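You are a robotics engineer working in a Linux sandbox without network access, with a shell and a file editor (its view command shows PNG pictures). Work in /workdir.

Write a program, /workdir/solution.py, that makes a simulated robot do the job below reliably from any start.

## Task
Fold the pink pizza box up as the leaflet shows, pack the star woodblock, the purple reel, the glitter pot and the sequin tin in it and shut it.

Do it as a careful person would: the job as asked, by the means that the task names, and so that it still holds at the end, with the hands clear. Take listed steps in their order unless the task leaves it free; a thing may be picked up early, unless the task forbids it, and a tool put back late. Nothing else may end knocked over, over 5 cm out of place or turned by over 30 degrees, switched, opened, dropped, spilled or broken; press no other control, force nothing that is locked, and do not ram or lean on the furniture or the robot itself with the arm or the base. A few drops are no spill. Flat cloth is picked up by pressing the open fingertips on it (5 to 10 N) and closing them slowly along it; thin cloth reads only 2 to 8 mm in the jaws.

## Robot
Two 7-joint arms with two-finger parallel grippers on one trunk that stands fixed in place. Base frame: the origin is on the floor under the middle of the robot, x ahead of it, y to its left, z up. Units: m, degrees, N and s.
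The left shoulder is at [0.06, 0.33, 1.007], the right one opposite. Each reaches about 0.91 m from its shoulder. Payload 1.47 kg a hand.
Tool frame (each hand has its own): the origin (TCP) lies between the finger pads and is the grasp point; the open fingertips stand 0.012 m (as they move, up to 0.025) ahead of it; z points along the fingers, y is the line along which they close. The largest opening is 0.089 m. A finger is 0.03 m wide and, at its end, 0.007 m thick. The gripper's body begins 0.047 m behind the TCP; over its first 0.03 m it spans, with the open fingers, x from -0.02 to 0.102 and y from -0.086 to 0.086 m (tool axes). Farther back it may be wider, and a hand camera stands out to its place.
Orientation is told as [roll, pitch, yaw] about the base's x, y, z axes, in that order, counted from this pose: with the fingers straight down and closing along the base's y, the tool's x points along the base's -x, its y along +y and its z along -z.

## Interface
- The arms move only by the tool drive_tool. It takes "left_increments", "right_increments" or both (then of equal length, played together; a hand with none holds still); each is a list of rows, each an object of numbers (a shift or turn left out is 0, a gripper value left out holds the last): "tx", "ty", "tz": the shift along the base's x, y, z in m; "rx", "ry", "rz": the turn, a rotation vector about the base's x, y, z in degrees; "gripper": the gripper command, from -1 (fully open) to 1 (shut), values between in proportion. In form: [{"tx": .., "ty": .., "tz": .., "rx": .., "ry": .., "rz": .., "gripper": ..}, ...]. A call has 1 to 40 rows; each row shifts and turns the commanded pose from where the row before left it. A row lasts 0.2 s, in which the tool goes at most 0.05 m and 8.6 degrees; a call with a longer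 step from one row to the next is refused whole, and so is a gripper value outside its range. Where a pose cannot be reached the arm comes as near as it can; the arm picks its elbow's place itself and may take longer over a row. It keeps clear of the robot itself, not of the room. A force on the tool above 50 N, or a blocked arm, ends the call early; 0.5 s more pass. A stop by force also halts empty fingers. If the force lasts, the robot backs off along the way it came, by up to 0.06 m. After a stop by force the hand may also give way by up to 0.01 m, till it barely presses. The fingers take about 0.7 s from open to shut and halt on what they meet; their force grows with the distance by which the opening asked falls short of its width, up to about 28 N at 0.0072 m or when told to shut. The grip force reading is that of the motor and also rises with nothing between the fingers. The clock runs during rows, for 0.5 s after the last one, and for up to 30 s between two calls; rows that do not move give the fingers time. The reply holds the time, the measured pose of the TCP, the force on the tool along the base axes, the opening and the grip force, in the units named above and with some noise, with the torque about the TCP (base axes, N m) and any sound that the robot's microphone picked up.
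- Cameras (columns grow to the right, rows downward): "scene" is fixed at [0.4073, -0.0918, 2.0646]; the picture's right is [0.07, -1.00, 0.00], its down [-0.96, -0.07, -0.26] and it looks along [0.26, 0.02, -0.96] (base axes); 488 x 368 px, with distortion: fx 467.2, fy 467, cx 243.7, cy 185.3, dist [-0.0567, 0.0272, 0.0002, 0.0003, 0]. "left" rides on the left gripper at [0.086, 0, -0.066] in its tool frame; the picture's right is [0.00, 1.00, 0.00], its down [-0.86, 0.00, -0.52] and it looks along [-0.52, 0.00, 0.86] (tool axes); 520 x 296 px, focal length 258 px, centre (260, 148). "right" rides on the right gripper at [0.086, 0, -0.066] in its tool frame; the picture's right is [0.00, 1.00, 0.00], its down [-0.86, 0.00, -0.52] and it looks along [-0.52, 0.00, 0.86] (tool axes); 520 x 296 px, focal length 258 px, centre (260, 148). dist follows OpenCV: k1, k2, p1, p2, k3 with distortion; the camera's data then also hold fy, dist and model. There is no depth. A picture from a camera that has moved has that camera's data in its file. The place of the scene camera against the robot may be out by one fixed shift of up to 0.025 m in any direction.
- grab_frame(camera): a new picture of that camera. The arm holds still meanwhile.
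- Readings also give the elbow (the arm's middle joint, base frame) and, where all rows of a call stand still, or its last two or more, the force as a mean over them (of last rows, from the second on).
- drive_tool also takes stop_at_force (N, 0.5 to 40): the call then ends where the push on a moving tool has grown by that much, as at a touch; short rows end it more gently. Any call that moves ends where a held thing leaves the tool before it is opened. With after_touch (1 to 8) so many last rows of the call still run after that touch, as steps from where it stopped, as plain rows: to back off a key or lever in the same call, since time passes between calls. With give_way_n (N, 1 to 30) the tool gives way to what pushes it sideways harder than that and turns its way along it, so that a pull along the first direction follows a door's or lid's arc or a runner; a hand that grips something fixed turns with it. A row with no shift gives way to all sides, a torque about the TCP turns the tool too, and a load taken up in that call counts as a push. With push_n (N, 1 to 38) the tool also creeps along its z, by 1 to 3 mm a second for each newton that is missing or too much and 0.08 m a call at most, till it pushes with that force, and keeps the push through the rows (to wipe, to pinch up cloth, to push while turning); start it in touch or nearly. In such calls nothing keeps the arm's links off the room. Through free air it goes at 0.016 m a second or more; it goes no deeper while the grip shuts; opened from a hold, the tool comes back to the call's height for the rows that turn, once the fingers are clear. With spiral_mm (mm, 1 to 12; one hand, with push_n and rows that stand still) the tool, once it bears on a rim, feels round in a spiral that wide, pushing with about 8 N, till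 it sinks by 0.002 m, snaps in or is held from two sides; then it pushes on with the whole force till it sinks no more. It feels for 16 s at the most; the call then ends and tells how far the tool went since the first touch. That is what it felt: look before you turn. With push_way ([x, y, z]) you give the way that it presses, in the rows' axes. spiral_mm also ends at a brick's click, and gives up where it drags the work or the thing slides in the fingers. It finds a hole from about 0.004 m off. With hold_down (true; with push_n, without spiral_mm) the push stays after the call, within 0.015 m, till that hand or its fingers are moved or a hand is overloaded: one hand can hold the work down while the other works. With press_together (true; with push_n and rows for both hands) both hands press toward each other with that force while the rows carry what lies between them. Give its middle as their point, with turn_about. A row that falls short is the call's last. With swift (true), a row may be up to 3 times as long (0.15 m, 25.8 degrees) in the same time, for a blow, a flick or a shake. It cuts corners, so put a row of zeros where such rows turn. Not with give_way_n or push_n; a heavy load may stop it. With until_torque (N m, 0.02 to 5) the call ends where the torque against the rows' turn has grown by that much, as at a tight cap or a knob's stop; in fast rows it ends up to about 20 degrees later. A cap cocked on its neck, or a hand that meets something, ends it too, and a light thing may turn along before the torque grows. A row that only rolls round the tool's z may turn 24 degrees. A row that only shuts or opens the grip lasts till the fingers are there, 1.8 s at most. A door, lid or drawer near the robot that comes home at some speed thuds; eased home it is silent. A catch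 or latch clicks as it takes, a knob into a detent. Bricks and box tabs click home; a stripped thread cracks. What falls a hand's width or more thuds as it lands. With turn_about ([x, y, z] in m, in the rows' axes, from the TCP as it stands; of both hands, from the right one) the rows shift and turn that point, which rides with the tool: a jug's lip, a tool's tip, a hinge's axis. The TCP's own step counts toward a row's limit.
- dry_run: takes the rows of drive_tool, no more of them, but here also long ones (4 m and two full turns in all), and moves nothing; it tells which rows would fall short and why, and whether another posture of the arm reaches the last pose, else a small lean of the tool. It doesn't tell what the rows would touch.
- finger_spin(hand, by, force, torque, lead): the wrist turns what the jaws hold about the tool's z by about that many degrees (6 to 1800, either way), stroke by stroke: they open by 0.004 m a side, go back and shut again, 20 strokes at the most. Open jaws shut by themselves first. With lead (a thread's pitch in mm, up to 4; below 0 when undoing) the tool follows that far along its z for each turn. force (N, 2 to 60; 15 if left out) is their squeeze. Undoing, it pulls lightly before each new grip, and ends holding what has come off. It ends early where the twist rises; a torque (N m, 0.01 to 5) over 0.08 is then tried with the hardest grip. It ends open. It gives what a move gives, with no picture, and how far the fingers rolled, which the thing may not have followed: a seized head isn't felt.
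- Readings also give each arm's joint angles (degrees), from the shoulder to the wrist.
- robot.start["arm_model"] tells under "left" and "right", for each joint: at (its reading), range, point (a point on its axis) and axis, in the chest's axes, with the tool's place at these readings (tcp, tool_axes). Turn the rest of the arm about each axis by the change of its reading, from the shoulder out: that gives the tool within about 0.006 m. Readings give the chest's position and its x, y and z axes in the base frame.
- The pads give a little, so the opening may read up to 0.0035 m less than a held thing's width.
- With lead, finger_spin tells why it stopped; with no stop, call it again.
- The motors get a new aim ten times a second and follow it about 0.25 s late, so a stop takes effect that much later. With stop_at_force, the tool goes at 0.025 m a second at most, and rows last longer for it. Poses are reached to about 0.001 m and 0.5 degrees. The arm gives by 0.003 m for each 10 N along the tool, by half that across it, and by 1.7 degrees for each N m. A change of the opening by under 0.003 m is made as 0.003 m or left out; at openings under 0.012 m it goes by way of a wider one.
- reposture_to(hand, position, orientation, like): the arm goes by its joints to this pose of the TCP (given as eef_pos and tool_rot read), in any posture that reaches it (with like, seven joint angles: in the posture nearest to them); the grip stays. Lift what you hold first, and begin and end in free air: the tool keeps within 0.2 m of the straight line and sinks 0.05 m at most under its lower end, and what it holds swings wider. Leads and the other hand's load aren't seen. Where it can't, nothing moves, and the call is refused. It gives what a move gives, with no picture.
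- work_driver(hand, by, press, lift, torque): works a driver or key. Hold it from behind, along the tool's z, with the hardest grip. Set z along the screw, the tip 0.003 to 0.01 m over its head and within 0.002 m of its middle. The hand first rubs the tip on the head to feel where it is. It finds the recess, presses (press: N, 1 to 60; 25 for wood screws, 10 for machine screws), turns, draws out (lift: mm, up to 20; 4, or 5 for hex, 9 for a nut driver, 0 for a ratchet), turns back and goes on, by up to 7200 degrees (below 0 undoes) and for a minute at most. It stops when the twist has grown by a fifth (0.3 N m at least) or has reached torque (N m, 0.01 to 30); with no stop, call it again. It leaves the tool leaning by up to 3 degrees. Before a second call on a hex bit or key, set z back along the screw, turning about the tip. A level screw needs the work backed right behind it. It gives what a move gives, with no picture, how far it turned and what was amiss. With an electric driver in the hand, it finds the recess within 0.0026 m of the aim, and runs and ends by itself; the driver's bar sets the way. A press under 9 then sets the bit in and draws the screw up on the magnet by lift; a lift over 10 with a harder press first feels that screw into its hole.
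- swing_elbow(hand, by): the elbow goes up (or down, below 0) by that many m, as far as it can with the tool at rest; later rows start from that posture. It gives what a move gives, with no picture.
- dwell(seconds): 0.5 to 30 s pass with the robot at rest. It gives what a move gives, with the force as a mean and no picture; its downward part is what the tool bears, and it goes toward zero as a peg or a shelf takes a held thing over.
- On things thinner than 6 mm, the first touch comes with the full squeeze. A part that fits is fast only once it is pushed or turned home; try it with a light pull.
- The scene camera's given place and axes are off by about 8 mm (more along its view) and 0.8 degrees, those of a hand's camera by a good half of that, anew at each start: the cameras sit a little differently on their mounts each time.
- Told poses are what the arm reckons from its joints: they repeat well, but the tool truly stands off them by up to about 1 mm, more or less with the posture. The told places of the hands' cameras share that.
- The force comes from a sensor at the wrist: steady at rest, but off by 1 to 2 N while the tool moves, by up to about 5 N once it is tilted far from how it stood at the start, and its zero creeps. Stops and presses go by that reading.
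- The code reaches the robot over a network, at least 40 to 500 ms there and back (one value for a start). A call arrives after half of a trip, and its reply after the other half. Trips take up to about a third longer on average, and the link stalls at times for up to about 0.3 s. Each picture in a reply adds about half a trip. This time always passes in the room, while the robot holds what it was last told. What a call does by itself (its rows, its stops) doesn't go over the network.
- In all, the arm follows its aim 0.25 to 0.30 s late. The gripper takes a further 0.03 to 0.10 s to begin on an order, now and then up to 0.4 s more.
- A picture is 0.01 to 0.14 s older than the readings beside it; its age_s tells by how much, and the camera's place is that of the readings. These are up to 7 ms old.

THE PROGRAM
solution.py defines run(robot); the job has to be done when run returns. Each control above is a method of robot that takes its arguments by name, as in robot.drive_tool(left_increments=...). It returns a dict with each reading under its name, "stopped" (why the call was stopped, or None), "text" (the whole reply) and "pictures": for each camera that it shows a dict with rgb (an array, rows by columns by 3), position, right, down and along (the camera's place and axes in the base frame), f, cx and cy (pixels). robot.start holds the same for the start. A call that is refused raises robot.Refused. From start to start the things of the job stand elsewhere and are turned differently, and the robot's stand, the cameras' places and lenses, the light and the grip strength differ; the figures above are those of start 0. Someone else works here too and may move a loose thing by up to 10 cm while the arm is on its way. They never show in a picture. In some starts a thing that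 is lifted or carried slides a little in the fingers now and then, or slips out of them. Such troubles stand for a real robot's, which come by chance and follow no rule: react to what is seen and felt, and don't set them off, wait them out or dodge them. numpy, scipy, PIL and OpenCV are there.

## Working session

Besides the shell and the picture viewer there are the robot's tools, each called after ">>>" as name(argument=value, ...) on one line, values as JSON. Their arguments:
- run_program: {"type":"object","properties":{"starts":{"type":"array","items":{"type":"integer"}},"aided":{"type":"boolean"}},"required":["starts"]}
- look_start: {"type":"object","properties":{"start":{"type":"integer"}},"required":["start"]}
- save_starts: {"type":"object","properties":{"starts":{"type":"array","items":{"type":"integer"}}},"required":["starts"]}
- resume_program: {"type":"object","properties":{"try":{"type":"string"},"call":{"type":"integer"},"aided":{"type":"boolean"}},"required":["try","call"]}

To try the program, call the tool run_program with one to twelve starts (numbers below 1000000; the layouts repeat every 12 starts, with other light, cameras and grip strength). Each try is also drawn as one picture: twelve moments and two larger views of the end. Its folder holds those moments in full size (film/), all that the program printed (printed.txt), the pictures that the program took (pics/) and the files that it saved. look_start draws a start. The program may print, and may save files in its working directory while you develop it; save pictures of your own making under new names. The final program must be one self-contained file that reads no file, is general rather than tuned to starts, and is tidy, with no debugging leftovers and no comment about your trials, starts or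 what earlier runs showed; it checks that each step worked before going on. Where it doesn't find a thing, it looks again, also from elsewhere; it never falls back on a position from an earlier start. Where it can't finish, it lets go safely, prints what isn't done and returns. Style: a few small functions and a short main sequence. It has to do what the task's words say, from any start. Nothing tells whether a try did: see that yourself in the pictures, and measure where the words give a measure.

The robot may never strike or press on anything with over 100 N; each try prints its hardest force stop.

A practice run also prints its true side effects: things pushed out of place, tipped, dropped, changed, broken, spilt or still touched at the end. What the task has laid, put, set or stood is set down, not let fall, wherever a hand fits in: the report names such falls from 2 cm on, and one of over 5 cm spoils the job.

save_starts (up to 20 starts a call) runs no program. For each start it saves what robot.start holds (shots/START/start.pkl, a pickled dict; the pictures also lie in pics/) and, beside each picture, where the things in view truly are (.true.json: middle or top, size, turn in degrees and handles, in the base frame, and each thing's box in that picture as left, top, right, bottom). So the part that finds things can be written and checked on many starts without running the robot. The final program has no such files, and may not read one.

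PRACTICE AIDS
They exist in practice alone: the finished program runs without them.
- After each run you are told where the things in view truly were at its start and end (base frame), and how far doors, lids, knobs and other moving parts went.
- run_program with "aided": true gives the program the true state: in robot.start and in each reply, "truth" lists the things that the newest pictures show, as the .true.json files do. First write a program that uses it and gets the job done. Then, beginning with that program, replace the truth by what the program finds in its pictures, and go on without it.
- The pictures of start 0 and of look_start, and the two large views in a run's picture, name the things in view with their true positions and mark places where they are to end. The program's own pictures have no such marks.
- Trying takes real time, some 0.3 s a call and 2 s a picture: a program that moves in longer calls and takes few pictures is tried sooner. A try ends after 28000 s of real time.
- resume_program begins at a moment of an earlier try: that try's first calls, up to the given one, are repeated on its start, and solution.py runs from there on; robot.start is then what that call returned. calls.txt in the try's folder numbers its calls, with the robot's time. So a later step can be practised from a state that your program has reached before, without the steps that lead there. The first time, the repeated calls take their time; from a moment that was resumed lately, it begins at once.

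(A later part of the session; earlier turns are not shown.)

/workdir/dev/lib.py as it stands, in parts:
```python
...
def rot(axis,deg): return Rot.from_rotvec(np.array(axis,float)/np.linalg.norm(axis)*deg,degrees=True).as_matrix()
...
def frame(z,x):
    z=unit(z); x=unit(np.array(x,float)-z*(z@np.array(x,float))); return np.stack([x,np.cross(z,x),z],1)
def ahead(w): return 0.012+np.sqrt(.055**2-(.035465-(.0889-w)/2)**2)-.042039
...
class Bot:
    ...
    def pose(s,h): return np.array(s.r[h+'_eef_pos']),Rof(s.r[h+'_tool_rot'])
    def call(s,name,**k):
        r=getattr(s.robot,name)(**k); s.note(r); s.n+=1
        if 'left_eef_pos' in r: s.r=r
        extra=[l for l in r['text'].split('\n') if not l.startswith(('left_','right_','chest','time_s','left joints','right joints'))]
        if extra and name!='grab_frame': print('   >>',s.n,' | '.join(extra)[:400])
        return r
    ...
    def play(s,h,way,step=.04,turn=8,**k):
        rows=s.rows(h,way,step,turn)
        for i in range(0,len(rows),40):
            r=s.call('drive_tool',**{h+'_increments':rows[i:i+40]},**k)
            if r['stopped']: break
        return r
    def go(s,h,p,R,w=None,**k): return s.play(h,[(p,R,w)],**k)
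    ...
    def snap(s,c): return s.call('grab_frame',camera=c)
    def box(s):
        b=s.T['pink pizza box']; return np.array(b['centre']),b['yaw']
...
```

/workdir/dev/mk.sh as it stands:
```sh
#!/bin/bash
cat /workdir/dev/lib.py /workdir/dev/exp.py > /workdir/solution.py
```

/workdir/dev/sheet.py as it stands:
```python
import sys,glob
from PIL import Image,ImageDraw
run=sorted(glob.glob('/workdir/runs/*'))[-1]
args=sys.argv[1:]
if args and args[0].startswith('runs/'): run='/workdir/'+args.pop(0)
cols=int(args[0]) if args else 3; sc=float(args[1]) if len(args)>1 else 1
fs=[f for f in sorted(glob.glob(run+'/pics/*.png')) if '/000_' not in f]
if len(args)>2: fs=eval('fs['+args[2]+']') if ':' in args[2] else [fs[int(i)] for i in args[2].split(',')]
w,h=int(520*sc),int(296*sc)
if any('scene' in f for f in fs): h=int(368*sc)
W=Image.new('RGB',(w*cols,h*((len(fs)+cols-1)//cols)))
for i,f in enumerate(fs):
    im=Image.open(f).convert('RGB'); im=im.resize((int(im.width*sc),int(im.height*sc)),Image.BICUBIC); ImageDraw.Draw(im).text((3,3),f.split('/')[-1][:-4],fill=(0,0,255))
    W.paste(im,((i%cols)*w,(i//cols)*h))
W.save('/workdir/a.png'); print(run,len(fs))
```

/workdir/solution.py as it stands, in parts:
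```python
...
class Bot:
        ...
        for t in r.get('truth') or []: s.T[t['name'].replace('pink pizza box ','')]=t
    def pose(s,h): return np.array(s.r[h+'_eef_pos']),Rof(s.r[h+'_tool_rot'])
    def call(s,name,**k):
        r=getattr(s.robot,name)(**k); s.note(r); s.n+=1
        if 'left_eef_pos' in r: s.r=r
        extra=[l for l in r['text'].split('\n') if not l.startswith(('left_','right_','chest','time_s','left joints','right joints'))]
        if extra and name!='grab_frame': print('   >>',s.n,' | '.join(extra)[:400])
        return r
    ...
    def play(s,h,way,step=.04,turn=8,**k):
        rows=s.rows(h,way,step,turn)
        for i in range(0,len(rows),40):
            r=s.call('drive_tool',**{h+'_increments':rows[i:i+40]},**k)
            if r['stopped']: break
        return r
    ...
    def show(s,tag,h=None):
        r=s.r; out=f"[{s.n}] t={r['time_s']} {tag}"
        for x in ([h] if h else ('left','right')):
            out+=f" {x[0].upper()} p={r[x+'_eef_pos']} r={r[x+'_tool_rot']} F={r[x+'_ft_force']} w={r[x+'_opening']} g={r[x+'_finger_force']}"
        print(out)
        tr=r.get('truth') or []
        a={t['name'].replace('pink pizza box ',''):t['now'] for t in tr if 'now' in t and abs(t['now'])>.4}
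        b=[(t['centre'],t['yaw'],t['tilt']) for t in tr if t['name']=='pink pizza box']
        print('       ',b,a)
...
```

>>> run_program(starts=[1], aided=true)

```text
start 1: the program ran to its end; ended at 118 s after 40 calls; force stops 0; side effects: kit box is still touched; picture: runs/013_start1/film.png
truly, at the start (base frame, m): pink pizza box middle [0.639, 0.068, 0.741], turned -179.0 degrees; star woodblock middle [0.714, 0.363, 0.752], turned -156.0 degrees; pink pizza box inside top [0.639, 0.066, 0.743], turned -179.0 degrees; purple reel middle [0.757, 0.292, 0.75], turned -75.0 degrees; glitter pot middle [0.816, 0.082, 0.752], turned -32.0 degrees; sequin tin middle [0.772, -0.332, 0.75], turned -131.0 degrees; pink pizza box inner wall middle [0.636, 0.218, 0.741], turned to 0.0 degrees (shut 90.0, open 0.0); pink pizza box wall top middle [0.636, 0.196, 0.741], turned to 0.0 degrees (shut 90.0, open 0.0); pink pizza box front wall middle [0.637, 0.174, 0.741], turned to -0.0 degrees (shut 90.0, open 0.0); pink pizza box right front ear middle [0.536, 0.173, 0.741], turned to 0.0 degrees (shut 90.0, open 0.0); pink pizza box right back ear middle [0.541, -0.039, 0.741], turned to 0.0 degrees (shut 90.0, open 0.0); pink pizza box left front ear middle [0.737, 0.177, 0.741], turned to 0.0 degrees (shut 90.0, open 0.0); pink pizza box right lid wing middle [0.552, -0.143, 0.741], turned to 0.0 degrees (shut 90.0, open 0.0); pink pizza box right side middle [0.538, 0.066, 0.741], turned to 0.0 degrees (shut 90.0, open 0.0); pink pizza box lid middle [0.643, -0.138, 0.741], turned to 0.0 degrees (shut 90.0, open 0.0); pink pizza box back wall middle [0.641, -0.038, 0.741], turned to -0.0 degrees (shut 90.0, open 0.0)
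truly, at the end (base frame, m): pink pizza box middle [0.586, 0.069, 0.741], turned 179.0 degrees; star woodblock middle [0.714, 0.363, 0.752], turned -156.0 degrees; pink pizza box inside top [0.586, 0.068, 0.743], turned 179.0 degrees; purple reel middle [0.757, 0.292, 0.75], turned -75.0 degrees; glitter pot middle [0.816, 0.082, 0.752], turned -32.0 degrees; sequin tin middle [0.772, -0.332, 0.75], turned -131.0 degrees; pink pizza box right side middle [0.498, 0.07, 0.76], turned to 70.4 degrees (shut 90.0, open 0.0); pink pizza box back wall middle [0.585, -0.037, 0.741], turned to 0.0 degrees (shut 90.0, open 0.0); pink pizza box right front ear middle [0.5, 0.177, 0.759], turned to -0.7 degrees (shut 90.0, open 0.0); pink pizza box left side middle [0.687, 0.068, 0.742], turned to 0.0 degrees (shut 90.0, open 0.0); pink pizza box left back ear middle [0.685, -0.037, 0.742], turned to 0.0 degrees (shut 90.0, open 0.0); pink pizza box front wall middle [0.588, 0.175, 0.742], turned to 0.0 degrees (shut 90.0, open 0.0); pink pizza box wall top middle [0.588, 0.197, 0.742], turned to -0.0 degrees (shut 90.0, open 0.0); pink pizza box lid middle [0.583, -0.137, 0.741], turned to -0.0 degrees (shut 90.0, open 0.0); pink pizza box inner wall middle [0.588, 0.219, 0.742], turned to -0.0 degrees (shut 90.0, open 0.0); pink pizza box left front ear middle [0.688, 0.175, 0.742], turned to 0.0 degrees (shut 90.0, open 0.0)
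truly, parts that move: pink pizza box inner wall turns from 90 (shut) to 0 (open) degrees: 0 at the start, 0 to 0 on the way, -0 at the end; pink pizza box wall top turns from 90 (shut) to 0 (open) degrees: 0 at the start, 0 to 0 on the way, -0 at the end; pink pizza box front wall turns from 90 (shut) to 0 (open) degrees: -0 at the start, -0 to -0 on the way, 0 at the end; pink pizza box right front ear turns from 90 (shut) to 0 (open) degrees: 0 at the start, -0.7 to 0 on the way, -0.7 at the end; pink pizza box right back ear turns from 90 (shut) to 0 (open) degrees: 0 at the start, -0.7 to 0 on the way, -0.7 at the end; pink pizza box left front ear turns from 90 (shut) to 0 (open) degrees: 0 at the start, 0 to 0 on the way, 0 at the end; pink pizza box right lid wing turns from 90 (shut) to 0 (open) degrees: 0 at the start, 0 to 0 on the way, 0 at the end; pink pizza box right side turns from 90 (shut) to 0 (open) degrees: 0 at the start, 0 to 134.2 on the way, 70.4 at the end
 179.8] F=[-0.5, 0.1, 1.4] w=0.08 g=0.1
        [([0.578, 0.067, 0.742], -179.0, 0)] {}
   >> 11 stopped in row 7 (right hand): the force on the tool changed by as much as was asked; the commanded pose now lies on the row's line, as far along as the tool got
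[12] t=28.4 hold R p=[0.5711, 0.0286, 0.7664] r=[-24.9, 0.4, -178.8] F=[-5.7, -3.8, 19.4] w=0.0 g=21.9
        [([0.581, 0.069, 0.741], -179.0, 0)] {}
-10 [-109.5   41.2   -5.6] [-1.3  0.2 -5.1] M 0.134 11.9 [0.582, 0.07, 0.741] 0
0 [-109.1   40.7   -0.4] [-1.7  2.6 -5.7] M 0.154 18.4 [0.582, 0.07, 0.741] 0
10 [-108.9   39.2    5. ] [-1.6  1.5 -6.5] M 0.184 25.3 [0.582, 0.07, 0.741] 0
20 [-108.4   39.7    9.8] [-0.9  0.1 -5.5] M 0.156 31.5 [0.583, 0.07, 0.741] 0
30 [-107.    40.1   13.9] [-1.2 -0.4 -6.3] M 0.176 37.5 [0.583, 0.07, 0.741] 0
40 [-103.6   40.4   18.2] [-2.4  0.5 -5.8] M 0.168 45.4 [0.583, 0.07, 0.741] 0
50 [-101.7   39.7   22.4] [-3.6  0.9 -4.3] M 0.162 42.0 [0.584, 0.07, 0.741] 0
back [-110.3   39.5    3.4] [-6.9  2.2  3.2] M -0.079 11.0 [0.584, 0.07, 0.741] 0
70 [-94.2  40.1  24.8] [-8.5  1.4 -0.5] M 0.204 49.6 [0.587, 0.069, 0.741] 0
  -30 [-100.6   39.8   18.2] [-1.4  0.4 -1.5] M 0.052 35.0 [0.587, 0.069, 0.741] 0
  back [-109.1   40.2    4.7] [0.1 0.1 0. ] M -0.000 23.6 [0.587, 0.069, 0.741] 0
90 [-87.1  40.3  29.3] [-8.1  0.4  1.6] M 0.216 64.3 [0.587, 0.069, 0.741] 0
  -30 [-93.3  40.5  25.3] [-2.7  0.4 -1.2] M 0.078 52.0 [0.587, 0.069, 0.741] 0
  back [-109.1   39.4    5.1] [-0.2  0.1  0. ] M 0.001 31.5 [0.587, 0.069, 0.741] 0
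110 [-75.5  39.3  29.4] [-6.9  0.4  3.4] M 0.213 86.1 [0.587, 0.069, 0.741] 0
  -30 [-85.7  41.2  26.7] [-1.8  1.3 -0.8] M 0.048 69.7 [0.587, 0.069, 0.741] 0
  back [-108.7   39.7    5.5] [0.  0.1 0. ] M -0.000 43.3 [0.587, 0.069, 0.741] 0
130 [-65.9  38.5  26.5] [-5.2  0.4  5.6] M 0.218 109.5 [0.587, 0.069, 0.741] 0
  -30 [-77.5  41.5  26.5] [-2.3 -0.1 -1.3] M 0.052 82.5 [0.587, 0.069, 0.741] 0
  back [-108.6   39.8    5.2] [ 0.   0.2 -0.2] M 0.005 56.3 [0.587, 0.069, 0.741] 0
150 [-58.7  39.   22.1] [-5.3  0.8  9.4] M 0.324 134.2 [0.587, 0.069, 0.741] 0
  -30 [-69.   40.5  22.1] [-3.  -0.3  1.8] M 0.085 105.9 [0.587, 0.069, 0.741] 0
  back [-109.3   40.4    3.5] [0.  0.3 0. ] M -0.000 70.5 [0.587, 0.069, 0.741] 0
wait [-109.3   40.5    3.6] [-0.1  0.2  0.1] M -0.003 70.5 [0.587, 0.069, 0.741] 0
wait [-109.3   40.5    3.6] [-0.1  0.3  0. ] M 0.000 70.4 [0.586, 0.069, 0.741] 0
wait [-109.3   40.5    3.6] [-0.2  0.1  0. ] M 0.000 70.4 [0.586, 0.069, 0.741] 0
```

```bash
cd /workdir; head -n 12 $(ls -d runs/* | tail -1)/printed.txt | cut -c1-200
```

```text
   >> 4 stopped in row 6 (left hand): the force on the tool changed by as much as was asked; the commanded pose now lies on the row's line, as far along as the tool got
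[5] t=12.9 drag L p=[0.5633, -0.0002, 0.7576] r=[0.1, 0.5, 179.9] F=[2.6, 0.3, 6.9] w=0.0813 g=2.4
        [([0.579, 0.066, 0.741], -179.0, 0)] {}
   >> 6 stopped in row 2 (left hand): the held thing left the tool; the commanded pose is now the measured one
[7] t=14.1 up L p=[0.56, 0.0002, 0.8309] r=[-0.1, -0.1, 179.8] F=[-0.5, 0.1, 1.4] w=0.08 g=0.1
        [([0.578, 0.067, 0.742], -179.0, 0)] {}
   >> 11 stopped in row 7 (right hand): the force on the tool changed by as much as was asked; the commanded pose now lies on the row's line, as far along as the tool got
[12] t=28.4 hold R p=[0.5711, 0.0286, 0.7664] r=[-24.9, 0.4, -178.8] F=[-5.7, -3.8, 19.4] w=0.0 g=21.9
        [([0.581, 0.069, 0.741], -179.0, 0)] {}
-10 [-109.5   41.2   -5.6] [-1.3  0.2 -5.1] M 0.134 11.9 [0.582, 0.07, 0.741] 0
0 [-109.1   40.7   -0.4] [-1.7  2.6 -5.7] M 0.154 18.4 [0.582, 0.07, 0.741] 0
10 [-108.9   39.2    5. ] [-1.6  1.5 -6.5] M 0.184 25.3 [0.582, 0.07, 0.741] 0
```

```bash
cd /workdir; cat > dev/exp.py <<'EOF'
def run(robot):
    b=Bot(robot)
    c,yaw=b.box(); c[2]=.74; B=rot(UP,yaw-180); X,Y=B[:,0],B[:,1]
    P=lambda x,y,z:c+B@np.array([x,y,z])
    RL=b.pose('left')[1]
    R2=frame(-UP+.6*X,Y)
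    b.go('left',P(-.14,.04,.06),R2); RL=R2
    sg=np.sign(RL[:,1]@X); tcp=lambda e:e-RL[:,2]*ahead(0)-sg*RL[:,1]*.007
    def say(tag):
        p,R=b.pose('left'); e=(p+R[:,2]*ahead(0)+sg*R[:,1]*.007-c)@B; F=np.array(b.r['left_ft_force'])@B-F0
        print(tag,np.round(F,1),'M %.3f'%((e[0]+.0815)*F[2]-(e[2]-.0015)*F[0]),[b.T[k]['now'] for k in ('right side','right front ear','right back ear')],b.T['pink pizza box']['centre'][:2])
    y=.04
    b.snap('left'); F0=np.array(b.r['left_ft_force'])@B
    def at(a,r=.030):
        a=np.radians(a); k=max(0,a-np.radians(121))
        return (tcp(P(-.0815-r*np.cos(a)-.0015*np.sin(a),y,.0015+r*np.sin(a)-.0015*np.cos(a)+.014*np.sin(k)/np.cos(np.pi-a)*(k>0))),RL)
    now=40
    def to(a):
        nonlocal now
        b.play('left',[at(t) for t in np.linspace(now,a,int(abs(a-now)/10)+2)[1:]]+[at(a)]*2); now=a
    to(41)
    for a in (80,90,100,130): to(a); say(a)
    to(50); say('back')
    for i in range(3): to(130); say(130); to(50); say(' back')
    to(130); say(130)
    for i in range(3): b.call('dwell',seconds=15); say('wait')
    to(50); say('back')
    for a in (145,155,165,175): to(a); say(a); to(60); say(' back')
    b.call('dwell',seconds=30); say('wait'); b.snap('left'); b.snap('right')
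EOF
dev/mk.sh
```

```text
(no output)
```

>>> resume_program(try="013_start1", call=37, aided=true)

```text
start 1: the program ran to its end; ended at 229 s after 30 calls; force stops 0; side effects: kit box is still touched; picture: runs/014_start1/film.png
truly, at the start (base frame, m): pink pizza box middle [0.639, 0.068, 0.741], turned -179.0 degrees; star woodblock middle [0.714, 0.363, 0.752], turned -156.0 degrees; pink pizza box inside top [0.639, 0.066, 0.743], turned -179.0 degrees; purple reel middle [0.757, 0.292, 0.75], turned -75.0 degrees; glitter pot middle [0.816, 0.082, 0.752], turned -32.0 degrees; sequin tin middle [0.772, -0.332, 0.75], turned -131.0 degrees; pink pizza box inner wall middle [0.636, 0.218, 0.741], turned to 0.0 degrees (shut 90.0, open 0.0); pink pizza box wall top middle [0.636, 0.196, 0.741], turned to 0.0 degrees (shut 90.0, open 0.0); pink pizza box front wall middle [0.637, 0.174, 0.741], turned to -0.0 degrees (shut 90.0, open 0.0); pink pizza box right front ear middle [0.536, 0.173, 0.741], turned to 0.0 degrees (shut 90.0, open 0.0); pink pizza box right back ear middle [0.541, -0.039, 0.741], turned to 0.0 degrees (shut 90.0, open 0.0); pink pizza box left front ear middle [0.737, 0.177, 0.741], turned to 0.0 degrees (shut 90.0, open 0.0); pink pizza box right lid wing middle [0.552, -0.143, 0.741], turned to 0.0 degrees (shut 90.0, open 0.0); pink pizza box right side middle [0.538, 0.066, 0.741], turned to 0.0 degrees (shut 90.0, open 0.0); pink pizza box lid middle [0.643, -0.138, 0.741], turned to 0.0 degrees (shut 90.0, open 0.0); pink pizza box back wall middle [0.641, -0.038, 0.741], turned to -0.0 degrees (shut 90.0, open 0.0)
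truly, at the end (base frame, m): pink pizza box middle [0.589, 0.068, 0.741], turned 178.0 degrees; star woodblock middle [0.714, 0.363, 0.752], turned -156.0 degrees; pink pizza box inside top [0.589, 0.066, 0.743], turned 178.0 degrees; purple reel middle [0.757, 0.292, 0.75], turned -75.0 degrees; glitter pot middle [0.816, 0.082, 0.752], turned -32.0 degrees; sequin tin middle [0.772, -0.332, 0.75], turned -131.0 degrees; pink pizza box right side middle [0.506, 0.071, 0.761], turned to 83.4 degrees (shut 90.0, open 0.0); pink pizza box back wall middle [0.585, -0.038, 0.742], turned to 0.1 degrees (shut 90.0, open 0.0); pink pizza box right front ear middle [0.507, 0.178, 0.76], turned to -9.2 degrees (shut 90.0, open 0.0); pink pizza box left side middle [0.69, 0.063, 0.742], turned to 0.0 degrees (shut 90.0, open 0.0); pink pizza box left back ear middle [0.685, -0.041, 0.742], turned to 0.0 degrees (shut 90.0, open 0.0); pink pizza box front wall middle [0.594, 0.173, 0.742], turned to 0.0 degrees (shut 90.0, open 0.0); pink pizza box wall top middle [0.595, 0.196, 0.742], turned to -0.0 degrees (shut 90.0, open 0.0); pink pizza box inner wall middle [0.596, 0.218, 0.742], turned to -0.0 degrees (shut 90.0, open 0.0); pink pizza box lid middle [0.581, -0.138, 0.742], turned to -0.1 degrees (shut 90.0, open 0.0); pink pizza box left front ear middle [0.694, 0.17, 0.742], turned to 0.0 degrees (shut 90.0, open 0.0)
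truly, parts that move: pink pizza box inner wall turns from 90 (shut) to 0 (open) degrees: 0 at the start, 0 to 0 on the way, -0 at the end; pink pizza box wall top turns from 90 (shut) to 0 (open) degrees: 0 at the start, 0 to 0 on the way, -0 at the end; pink pizza box front wall turns from 90 (shut) to 0 (open) degrees: -0 at the start, -0 to -0 on the way, 0 at the end; pink pizza box right front ear turns from 90 (shut) to 0 (open) degrees: 0 at the start, -21.8 to 0 on the way, -9.2 at the end; pink pizza box right back ear turns from 90 (shut) to 0 (open) degrees: 0 at the start, -21.7 to 0 on the way, -9.2 at the end; pink pizza box left front ear turns from 90 (shut) to 0 (open) degrees: 0 at the start, 0 to 0 on the way, 0 at the end; pink pizza box right lid wing turns from 90 (shut) to 0 (open) degrees: 0 at the start, 0 to 0 on the way, 0 at the end; pink pizza box right side turns from 90 (shut) to 0 (open) degrees: 0 at the start, 0 to 144.4 on the way, 83.4 at the end
80 [-1.3 -0.   0.5] M 0.035 [78.2, -0.7, -0.7] [0.587, 0.069]
90 [-1.5 -0.6  0.4] M 0.045 [87.9, -0.7, -0.7] [0.587, 0.069]
100 [-2.4 -1.3  1.4] M 0.075 [96.8, -0.7, -0.7] [0.587, 0.069]
130 [-4.5 -0.3  0.3] M 0.122 [123.8, -0.7, -0.7] [0.587, 0.069]
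back [ 0.3 -0.6  0.1] M -0.009 [70.0, -0.7, -0.7] [0.587, 0.069]
130 [-4.2 -0.8 -0.1] M 0.109 [122.4, -0.7, -0.7] [0.587, 0.069]
 back [-1.3  1.3  3.6] M -0.033 [65.9, -0.7, -0.7] [0.587, 0.069]
130 [-3.5 -0.1  0.3] M 0.095 [125.5, -0.7, -0.7] [0.587, 0.069]
 back [-1.3  1.   3.3] M -0.036 [57.9, -0.7, -0.7] [0.587, 0.069]
130 [-4.5 -0.9  0.6] M 0.119 [123.7, -0.7, -0.7] [0.587, 0.069]
 back [-1.4  0.8  3.3] M -0.021 [65.9, -0.7, -0.7] [0.587, 0.069]
130 [-4.7 -0.8  0.7] M 0.125 [122.7, -0.7, -0.7] [0.587, 0.069]
wait [-4.3 -0.7  0.7] M 0.116 [122.8, -0.7, -0.7] [0.587, 0.069]
wait [-4.1 -0.7  0.8] M 0.113 [122.8, -0.7, -0.7] [0.587, 0.069]
wait [-3.9 -0.8  0.7] M 0.106 [122.8, -0.7, -0.7] [0.587, 0.069]
back [-2.1  0.5  3.9] M -0.021 [58.2, -0.7, -0.7] [0.587, 0.069]
145 [-5.2 -1.   1.3] M 0.148 [133.5, -0.7, -0.7] [0.587, 0.069]
 back [-0.7 -0.   2.7] M -0.017 [67.4, -0.7, -0.7] [0.587, 0.069]
155 [-7.3  0.7  4.1] M 0.252 [136.8, -4.6, -4.6] [0.587, 0.069]
 back [-1.7  2.   6.1] M -0.026 [72.1, -1.1, -1.2] [0.587, 0.069]
165 [-10.    1.2   8.7] M 0.399 [141.5, -14.3, -14.3] [0.587, 0.069]
 back [-2.1  1.4  7.8] M -0.030 [74.4, -3.0, -3.0] [0.588, 0.069]
175 [-13.7   3.6  15.2] M 0.581 [144.4, -21.8, -21.7] [0.589, 0.068]
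 back [ 0.3 -0.5  0.2] M -0.008 [83.4, -9.2, -9.2] [0.59, 0.068]
wait [ 0.3 -0.6  0.1] M -0.007 [83.4, -9.2, -9.2] [0.589, 0.068]
```

```bash
cd /workdir; cat > dev/lib.py <<'EOF'
import numpy as np, cv2
from scipy.spatial.transform import Rotation as Rot
np.set_printoptions(precision=4,suppress=True,linewidth=200)
UP=np.array([0,0,1.]); DOWN_POSE=np.diag([-1.,1,-1]); MM=1e-3
SIDE={'left':1,'right':-1}; OPEN=.0889; TABLE=.74
def unit(v): v=np.asarray(v,float); return v/np.linalg.norm(v)
def turn(axis,deg): return Rot.from_rotvec(unit(axis)*deg,degrees=True).as_matrix()
def sin(d): return np.sin(np.radians(d))
def cos(d): return np.cos(np.radians(d))
def azimuth(v): return np.degrees(np.arctan2(v[1],v[0]))
def wrap(a): return (a+180)%360-180
def aim(along,camera):
    z=unit(along); x=unit(camera-z*(z@camera)); return np.stack([x,np.cross(z,x),z],1)
def ahead(w): return np.sqrt(.055**2-(w/2-.009)**2)-.030
def shoulder(h): return np.array([.06,.33*SIDE[h],1.007])
def split(R):
    axis=np.cross(-UP,R[:,2]); lean=axis/max(np.linalg.norm(axis),1e-9)*np.degrees(np.arccos(np.clip(-R[2,2],-1,1)))
    return lean,azimuth(Rot.from_rotvec(-lean,degrees=True).apply(R[:,0]))
def join(lean,az): return Rot.from_rotvec(lean,degrees=True).as_matrix()@aim(-UP,np.array([cos(az),sin(az),0]))
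class Failed(Exception): pass
class Arms:
    def __init__(s,robot): s.robot=robot; s.r=robot.start; s.T={}; s.n=0; s.note(s.r); s.w={h:s.r[h+'_opening'] for h in SIDE}
    def note(s,r):
        s.fresh={t['name'].replace('pink pizza box ',''):t for t in r.get('truth') or []}; s.T.update(s.fresh)
    def call(s,name,**k):
        r=getattr(s.robot,name)(**k); s.note(r); s.n+=1
        if 'left_eef_pos' in r: s.r=r
        extra=[l for l in r['text'].split('\n') if not l.startswith(('left','right','chest','time_s')) and 'as much as was asked' not in l]
        if extra and name!='grab_frame': print('   >>',s.n,' | '.join(extra)[:300])
        return r
    def pose(s,h): return np.array(s.r[h+'_eef_pos']),Rot.from_euler('xyz',s.r[h+'_tool_rot'],degrees=True).as_matrix()@DOWN_POSE
    def force(s,h): return np.array(s.r[h+'_ft_force'])
    def tip(s,h):
        p,R=s.pose(h); return p+R[:,2]*ahead(s.r[h+'_opening'])
    def rows(s,h,way,step,swing=8):
        p,R=s.pose(h); w=s.w[h]; out=[]
        for q,Q,v in way:
            v=w if v is None else v
            d=q-p; rv=Rot.from_matrix(Q@R.T).as_rotvec(degrees=True)
            n=int(np.ceil(max(1,np.linalg.norm(d)/step,np.linalg.norm(rv)/swing)))
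            for i in range(n):
                row=dict(zip(('tx','ty','tz','rx','ry','rz'),map(float,np.r_[d,rv]/n)))
                if v!=w: row['gripper']=float(np.clip(1-2*(w+(v-w)*(i+1)/n)/OPEN,-1,1))
                out.append(row)
            p,R,w=q,Q,v
        s.w[h]=w
        return out
    def drive(s,h,rows,**k):
        for i in range(0,len(rows),40):
            r=s.call('drive_tool',**{h+'_increments':rows[i:i+40]},**k)
            if r['stopped']: return False
        return True
    def follow(s,h,way,step=.04,rest=0,**k): return s.drive(h,s.rows(h,way,step)+[{}]*rest,**k)
    def shift(s,h,d,step=.04,w=None,**k):
        p,R=s.pose(h); return s.follow(h,[(p+d,R,w)],step,**k)
    def jaws(s,h,w): s.w[h]=w; s.drive(h,[{'gripper':float(1-2*w/OPEN)}])
    def travel(s,h,goal,over=.12,via=None):
        q,Q,w=goal
        for _ in range(3):
            p,R=s.pose(h); (l0,a0),(l1,a1)=split(R),split(Q)
            mid=azimuth(p-shoulder(h))+SIDE[h]*s.r[h+'_joint angles'][6]; a0=mid+wrap(a0-mid)
            mid=azimuth(q-shoulder(h)); a1=mid+wrap(a1-mid)
            top=max(TABLE+over,p[2],q[2]); p1=np.r_[p[:2],max(p[2],TABLE+over)]; q1=np.r_[q[:2],max(q[2],TABLE+over)]
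            n=int(np.ceil(max(1,np.linalg.norm(q1-p1)/.045,np.hypot(a1-a0,np.linalg.norm(l1-l0))/8)))
            way=[(p1,R,None)]+[(p1+(q1-p1)*t,join(l0+(l1-l0)*t,a0+(a1-a0)*t),w) for t in np.arange(1,n+1)/n]+[(q,Q,w)]
            if s.drive(h,s.rows(h,way,.046,8.4)): break
        p,R=s.pose(h); e=np.linalg.norm(p-q); er=Rot.from_matrix(Q@R.T).magnitude()*57.3
        if e>.003 or er>2: print('   !! travel off',h,round(e,4),round(er,1),s.r[h+'_joint angles'])
    def snap(s,c): return s.call('grab_frame',camera=c)['pictures'][c]
class Box:
    def __init__(s,xy,yaw):
        s.o=np.array([xy[0],xy[1],TABLE]); s.yaw=yaw
        s.ey=np.array([-sin(yaw),cos(yaw),0]); s.near=1 if cos(yaw)<0 else -1; s.ex=-s.near*np.array([cos(yaw),sin(yaw),0])
        s.L,s.F=('left','right') if s.ey[1]>0 else ('right','left')
    def at(s,x,y,z): return s.o+(s.ex*x+s.ey*y+UP*z)*MM
    def local(s,p): d=(p-s.o)/MM; return np.array([d@s.ex,d@s.ey,d[2]])
    def dirs(s,v): return np.array([v@s.ex,v@s.ey,v[2]])
def leaning(toward,tilt,camera): return aim(-UP*cos(tilt)+unit(toward)*sin(tilt),camera)
def by_tip(tip,R,w,inward=None):
    p=tip-R[:,2]*ahead(w)
    if inward is not None: p=p+R[:,1]*np.sign(R[:,1]@inward)*w/2
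    return p,R,w
def locate(a):
    t=a.T['pink pizza box']; yaw=t['yaw']; c=np.array(t['centre'])
    return Box(c,yaw)
SHORT={'left side':'Ls','right side':'Rs','left front ear':'Lfe','right front ear':'Rfe','left back ear':'Lbe','right back ear':'Rbe','front wall':'fw','wall top':'top','inner wall':'in','back wall':'bw','lid':'lid','lid flap':'flap','left lid wing':'Lw','right lid wing':'Rw'}
def say(a,tag,h=None,box=None):
    t=a.T['pink pizza box']; out=f"[{a.n}] {tag}: {t['centre']} {t['yaw']} {t['tilt']} "+' '.join(f"{v}={a.fresh[k]['now']:.0f}" for k,v in SHORT.items() if k in a.fresh and abs(a.fresh[k]['now'])>1.5)
    if h: out+=f" | tip {np.round(box.local(a.tip(h)),1)} F {np.round(box.dirs(a.force(h)),1)} w {a.r[h+'_opening']}"
    print(out)
def park(a,h,over=.12): a.travel(h,(np.array([.42,.33*SIDE[h],.98]),join(np.zeros(3),0),None),over)
def touch(a,h,depth=.025): return not a.shift(h,-UP*depth,.004,stop_at_force=3)
def hold(a,box,h,x,y,tilt=35,force=25,over=.12):
    R=leaning(box.ey*(1 if h==box.F else -1),tilt,box.ex)
    a.travel(h,by_tip(box.at(x,y,18),R,0),over)
    touch(a,h); t0=a.tip(h)
    a.drive(h,[{}]*6,push_n=force,push_way=[0,0,-1],hold_down=True)
    box.o[:2]+=(a.tip(h)-t0)[:2]
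def release(a,h,up=.07): a.shift(h,UP*.012,.004); a.shift(h,UP*up)
def arc(hinge,out,up,r,ang): return hinge+(out*cos(ang)+up*sin(ang))*r*MM+(out*sin(ang)-up*cos(ang))*1.5*MM
def steps(a0,a1,d=8): return np.linspace(a0,a1,int(np.ceil(abs(a1-a0)/d))+1)
EOF
cat > dev/steps.py <<'EOF'
EDGE=.485
def drag(a,goal):
    box=locate(a); h='left' if box.o[1]>0 else 'right'
    R=leaning(box.o-shoulder(h)-UP*(box.o-shoulder(h))[2],10,box.ex)
    a.travel(h,by_tip(box.at(0,10,18),R,0)); touch(a,h)
    a.drive(h,[{}]*3+a.rows(h,[(a.pose(h)[0]+np.r_[goal-box.o[:2],0],R,None)],.008),push_n=7,push_way=[0,0,-1])
    release(a,h); say(a,'dragged'); park(a,h)
def fold_side(a):
    box=locate(a); F,L=box.F,box.L
    hold(a,box,L,10,45); say(a,'held',L,box)
    R=leaning(box.ex,50,-box.ey); w=.026; hinge=box.at(-81.5,-35,1.5)
    P=lambda p:by_tip(p,R,w,UP)
    a.travel(F,P(box.at(-150,-35,-8))); a.snap(F)
    a.follow(F,[P(arc(hinge,-box.ex,UP,28,t)) for t in steps(-30,136)],.006,rest=3); say(a,'bent',F,box)
    a.call('dwell',seconds=15); say(a,'dwell',F,box)
    a.shift(F,-R[:,2]*.06,.008); say(a,'left',F,box)
    release(a,L)
def carry(a,h,goal,wall=-1,spin=None):
    box=locate(a)
    R=aim(-UP,-box.ey); g=np.array([wall*82.5,45,16])
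    a.travel(h,by_tip(box.at(g[0]+wall*3,g[1],g[2]+3),R,.045))
    a.follow(h,[by_tip(box.at(*g),R,.02)]); a.jaws(h,0); say(a,'gripped',h,box)
    p,R=a.pose(h); com=box.at(0,70,0); com1=goal.at(0,70,0); d=wrap(goal.yaw-box.yaw)
    if abs(d)>90:
        s=np.sign(box.ey[1]); d=d if d*s>0 else d+360*s
    way=[]
    for t in np.linspace(0,1,int(max(abs(d)/5,np.linalg.norm(com1-com)/.012))+2):
        Q=turn(UP,d*t); way.append((com+(com1-com)*t+Q@(p-com)+UP*.003,Q@R,None))
    way.append((way[-1][0]-UP*.003,way[-1][1],None))
    a.follow(h,way); say(a,'carried',h,goal); a.jaws(h,.045); release(a,h); say(a,'put',h,goal)
def fold_ear(a,box,h,sx,sy,final=165):
    R=aim(-UP,box.ey*sy); z=20
    hinge=box.at(sx*(81.5+6),sy*83.5,z); out=box.ey*sy; inw=-box.ex*sx
    def at(t):
        n=out*sin(t)-inw*cos(t); return by_tip(arc(hinge,out,inw,np.interp(t,[0,60,120,170],[46,36,30,28]),t)+n*(12*abs(cos(t))+15*abs(sin(t)))*MM,R,0)
    a.travel(h,at(-15),.09)
    a.follow(h,[at(t) for t in steps(-15,final)],.008,rest=2); say(a,'ear bent',h,box)
    a.follow(h,[at(t) for t in steps(final,110,15)],.012); a.shift(h,UP*.05); say(a,'ear',h,box)
def fold_ears(a,sy):
    box=locate(a); h,o=(box.F,box.L) if sy<0 else (box.L,box.F)
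    hold(a,box,o,10,-sy*50,force=12)
    a.travel(h,by_tip(box.at(0,sy*100,110),aim(-UP,box.ey*sy),0)); a.snap(h)
    for sx in (-1,1): fold_ear(a,box,h,sx,sy)
    a.snap(h); say(a,'ears'); release(a,o)
EOF
cat > dev/mk.sh <<'EOF'
#!/bin/bash
cat /workdir/dev/lib.py /workdir/dev/steps.py /workdir/dev/exp.py > /workdir/solution.py; python3 -m py_compile /workdir/solution.py
EOF
cat > dev/exp.py <<'EOF'
def run(robot):
    a=Arms(robot)
    for h in SIDE: park(a,h,.2)
    drag(a,np.array([EDGE+.05,.068]))
    fold_side(a); box=locate(a); park(a,box.L)
    carry(a,box.F,Box([EDGE+.04,-.06],0)); park(a,box.F)
    fold_side(a)
    fold_ears(a,-1); a.snap('scene')
EOF
dev/mk.sh
```

```text
(no output)
```

>>> run_program(starts=[1], aided=true)

```text
start 1: the program ran to its end; ended at 175 s after 55 calls; force stops 0; side effects: none; picture: runs/015_start1/film.png
truly, at the start (base frame, m): pink pizza box middle [0.639, 0.068, 0.741], turned -179.0 degrees; star woodblock middle [0.714, 0.363, 0.752], turned -156.0 degrees; pink pizza box inside top [0.639, 0.066, 0.743], turned -179.0 degrees; purple reel middle [0.757, 0.292, 0.75], turned -75.0 degrees; glitter pot middle [0.816, 0.082, 0.752], turned -32.0 degrees; sequin tin middle [0.772, -0.332, 0.75], turned -131.0 degrees; pink pizza box inner wall middle [0.636, 0.218, 0.741], turned to 0.0 degrees (shut 90.0, open 0.0); pink pizza box wall top middle [0.636, 0.196, 0.741], turned to 0.0 degrees (shut 90.0, open 0.0); pink pizza box front wall middle [0.637, 0.174, 0.741], turned to -0.0 degrees (shut 90.0, open 0.0); pink pizza box right front ear middle [0.536, 0.173, 0.741], turned to 0.0 degrees (shut 90.0, open 0.0); pink pizza box right back ear middle [0.541, -0.039, 0.741],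 turned to 0.0 degrees (shut 90.0, open 0.0); pink pizza box left front ear middle [0.737, 0.177, 0.741], turned to 0.0 degrees (shut 90.0, open 0.0); pink pizza box right lid wing middle [0.552, -0.143, 0.741], turned to 0.0 degrees (shut 90.0, open 0.0); pink pizza box right side middle [0.538, 0.066, 0.741], turned to 0.0 degrees (shut 90.0, open 0.0); pink pizza box lid middle [0.643, -0.138, 0.741], turned to 0.0 degrees (shut 90.0, open 0.0); pink pizza box back wall middle [0.641, -0.038, 0.741], turned to -0.0 degrees (shut 90.0, open 0.0)
truly, at the end (base frame, m): pink pizza box middle [0.527, -0.061, 0.742], turned 0.0 degrees; star woodblock middle [0.714, 0.363, 0.752], turned -156.0 degrees; pink pizza box inside top [0.527, -0.059, 0.743], turned 0.0 degrees; purple reel middle [0.757, 0.292, 0.75], turned -75.0 degrees; glitter pot middle [0.816, 0.082, 0.752], turned -32.0 degrees; sequin tin middle [0.772, -0.332, 0.75], turned -131.0 degrees; pink pizza box right front ear middle [0.594, -0.148, 0.768], turned to 81.3 degrees (shut 90.0, open 0.0); pink pizza box back wall middle [0.527, 0.045, 0.741], turned to -0.0 degrees (shut 90.0, open 0.0); pink pizza box front wall middle [0.527, -0.167, 0.742], turned to 0.0 degrees (shut 90.0, open 0.0); pink pizza box wall top middle [0.527, -0.189, 0.742], turned to 0.0 degrees (shut 90.0, open 0.0); pink pizza box right back ear middle [0.615, 0.044, 0.759], turned to 0.0 degrees (shut 90.0, open 0.0); pink pizza box inner wall middle [0.527, -0.211, 0.742], turned to -0.0 degrees (shut 90.0, open 0.0); pink pizza box right side middle [0.615, -0.061, 0.759], turned to 68.3 degrees (shut 90.0, open 0.0); pink pizza box left back ear middle [0.426, 0.044, 0.74], turned to 0.5 degrees (shut 90.0, open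 0.0); pink pizza box left side middle [0.426, -0.061, 0.74], turned to -5.7 degrees (shut 90.0, open 0.0); pink pizza box lid middle [0.526, 0.145, 0.741], turned to 0.0 degrees (shut 90.0, open 0.0)
truly, parts that move: pink pizza box inner wall turns from 90 (shut) to 0 (open) degrees: 0 at the start, 0 to 0 on the way, -0 at the end; pink pizza box wall top turns from 90 (shut) to 0 (open) degrees: 0 at the start, 0 to 0 on the way, 0 at the end; pink pizza box front wall turns from 90 (shut) to 0 (open) degrees: -0 at the start, -0 to 0.1 on the way, 0 at the end; pink pizza box right front ear turns from 90 (shut) to 0 (open) degrees: 0 at the start, 0 to 153.6 on the way, 81.3 at the end; pink pizza box right back ear turns from 90 (shut) to 0 (open) degrees: 0 at the start, 0 to 0 on the way, 0 at the end; pink pizza box left front ear turns from 90 (shut) to 0 (open) degrees: 0 at the start, 0 to 0.2 on the way, 0.2 at the end; pink pizza box right lid wing turns from 90 (shut) to 0 (open) degrees: 0 at the start, 0 to 0 on the way, 0 at the end; pink pizza box right side turns from 90 (shut) to 0 (open) degrees: 0 at the start, 0 to 124 on the way, 68.3 at the end
[7] dragged: [0.551, 0.07, 0.742] -173.0 0 
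[11] held: [0.552, 0.071, 0.741] -173.0 0  | tip [10.4 44.8  4.7] F [-8.6  4.4 25.9] w 0.0
[14] bent: [0.556, 0.072, 0.741] -173.0 0 Rs=124 | tip [-53.8 -36.1  36.8] F [-6.7 -2.3  2. ] w 0.0259
[15] dwell: [0.557, 0.072, 0.741] -173.0 0 Rs=124 | tip [-53.3 -35.6  36.8] F [-5.5 -1.5  1.4] w 0.0259
[16] left: [0.557, 0.072, 0.741] -173.0 0 Rs=74 | tip [-100.2  -35.    71.8] F [-2.9  0.4 -1.7] w 0.0259
[22] gripped: [0.551, 0.07, 0.742] -173.0 0 Rs=90 | tip [-82.6  44.8  17.5] F [ 0.9 -0.2  1.9] w 0.0029
[23] carried: [0.526, -0.061, 0.742] 0.0 0 Rs=90 | tip [82.5 44.5 17.3] F [0.8 0.4 1.5] w 0.0029
[26] put: [0.525, -0.061, 0.742] 0.0 0 Rs=74 | tip [ 82.2  44.6 100.5] F [0.2 0.  0.5] w 0.0448
[30] held: [0.528, -0.062, 0.741] 0.0 0 Rs=73 | tip [11.  44.2  4.2] F [-7.4  4.4 24.5] w 0.0
   !! travel off right 0.107 4.1 [132.6, -115.5, -87.3, 169.5, -148.0, 128.9, 175.5]
[34] bent: [0.529, -0.062, 0.741] 0.0 0 Ls=-6 Rs=73 | tip [-54.6 -36.4  32.4] F [-0.2  1.1 -1.8] w 0.0259
[35] dwell: [0.53, -0.062, 0.741] 0.0 0 Ls=-6 Rs=73 | tip [-54.5 -36.4  32.4] F [-0.1  1.1 -1.8] w 0.0259
[36] left: [0.53, -0.062, 0.741] 0.0 0 Ls=-6 Rs=73 | tip [-100.3  -37.1   70.2] F [ 0.2  1.1 -2.1] w 0.0259
[45] ear bent: [0.529, -0.062, 0.741] 0.0 0 Ls=-6 Rs=73 | tip [-63.5 -61.3  19.8] F [ 0.1 -0.5  0.4] w 0.0
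[47] ear: [0.529, -0.062, 0.741] 0.0 0 Ls=-6 Rs=73 | tip [-51.5 -90.9  70.8] F [-0.1 -0.4  0. ] w 0.0
[49] ear bent: [0.529, -0.062, 0.741] 0.0 0 Ls=-6 Rs=69 Rfe=154 | tip [ 63.3 -61.1  19.8] F [-0.9 -0.6  0. ] w 0.0
[51] ear: [0.529, -0.062, 0.741] 0.0 0 Ls=-6 Rs=68 Rfe=82 | tip [ 51.6 -91.   70.5] F [-0.1 -0.5  0.1] w 0.0
[52] ears: [0.529, -0.062, 0.741] 0.0 0 Ls=-6 Rs=68 Rfe=81
```

```bash
cd /workdir; head -n 8 $(ls -d runs/* | tail -1)/printed.txt | cut -c1-200; python3 dev/sheet.py 3 1
```

```text
[7] dragged: [0.551, 0.07, 0.742] -173.0 0 
[11] held: [0.552, 0.071, 0.741] -173.0 0  | tip [10.4 44.8  4.7] F [-8.6  4.4 25.9] w 0.0
[14] bent: [0.556, 0.072, 0.741] -173.0 0 Rs=124 | tip [-53.8 -36.1  36.8] F [-6.7 -2.3  2. ] w 0.0259
[15] dwell: [0.557, 0.072, 0.741] -173.0 0 Rs=124 | tip [-53.3 -35.6  36.8] F [-5.5 -1.5  1.4] w 0.0259
[16] left: [0.557, 0.072, 0.741] -173.0 0 Rs=74 | tip [-100.2  -35.    71.8] F [-2.9  0.4 -1.7] w 0.0259
[22] gripped: [0.551, 0.07, 0.742] -173.0 0 Rs=90 | tip [-82.6  44.8  17.5] F [ 0.9 -0.2  1.9] w 0.0029
[23] carried: [0.526, -0.061, 0.742] 0.0 0 Rs=90 | tip [82.5 44.5 17.3] F [0.8 0.4 1.5] w 0.0029
[26] put: [0.525, -0.061, 0.742] 0.0 0 Rs=74 | tip [ 82.2  44.6 100.5] F [0.2 0.  0.5] w 0.0448
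/workdir/runs/015_start1 5
```

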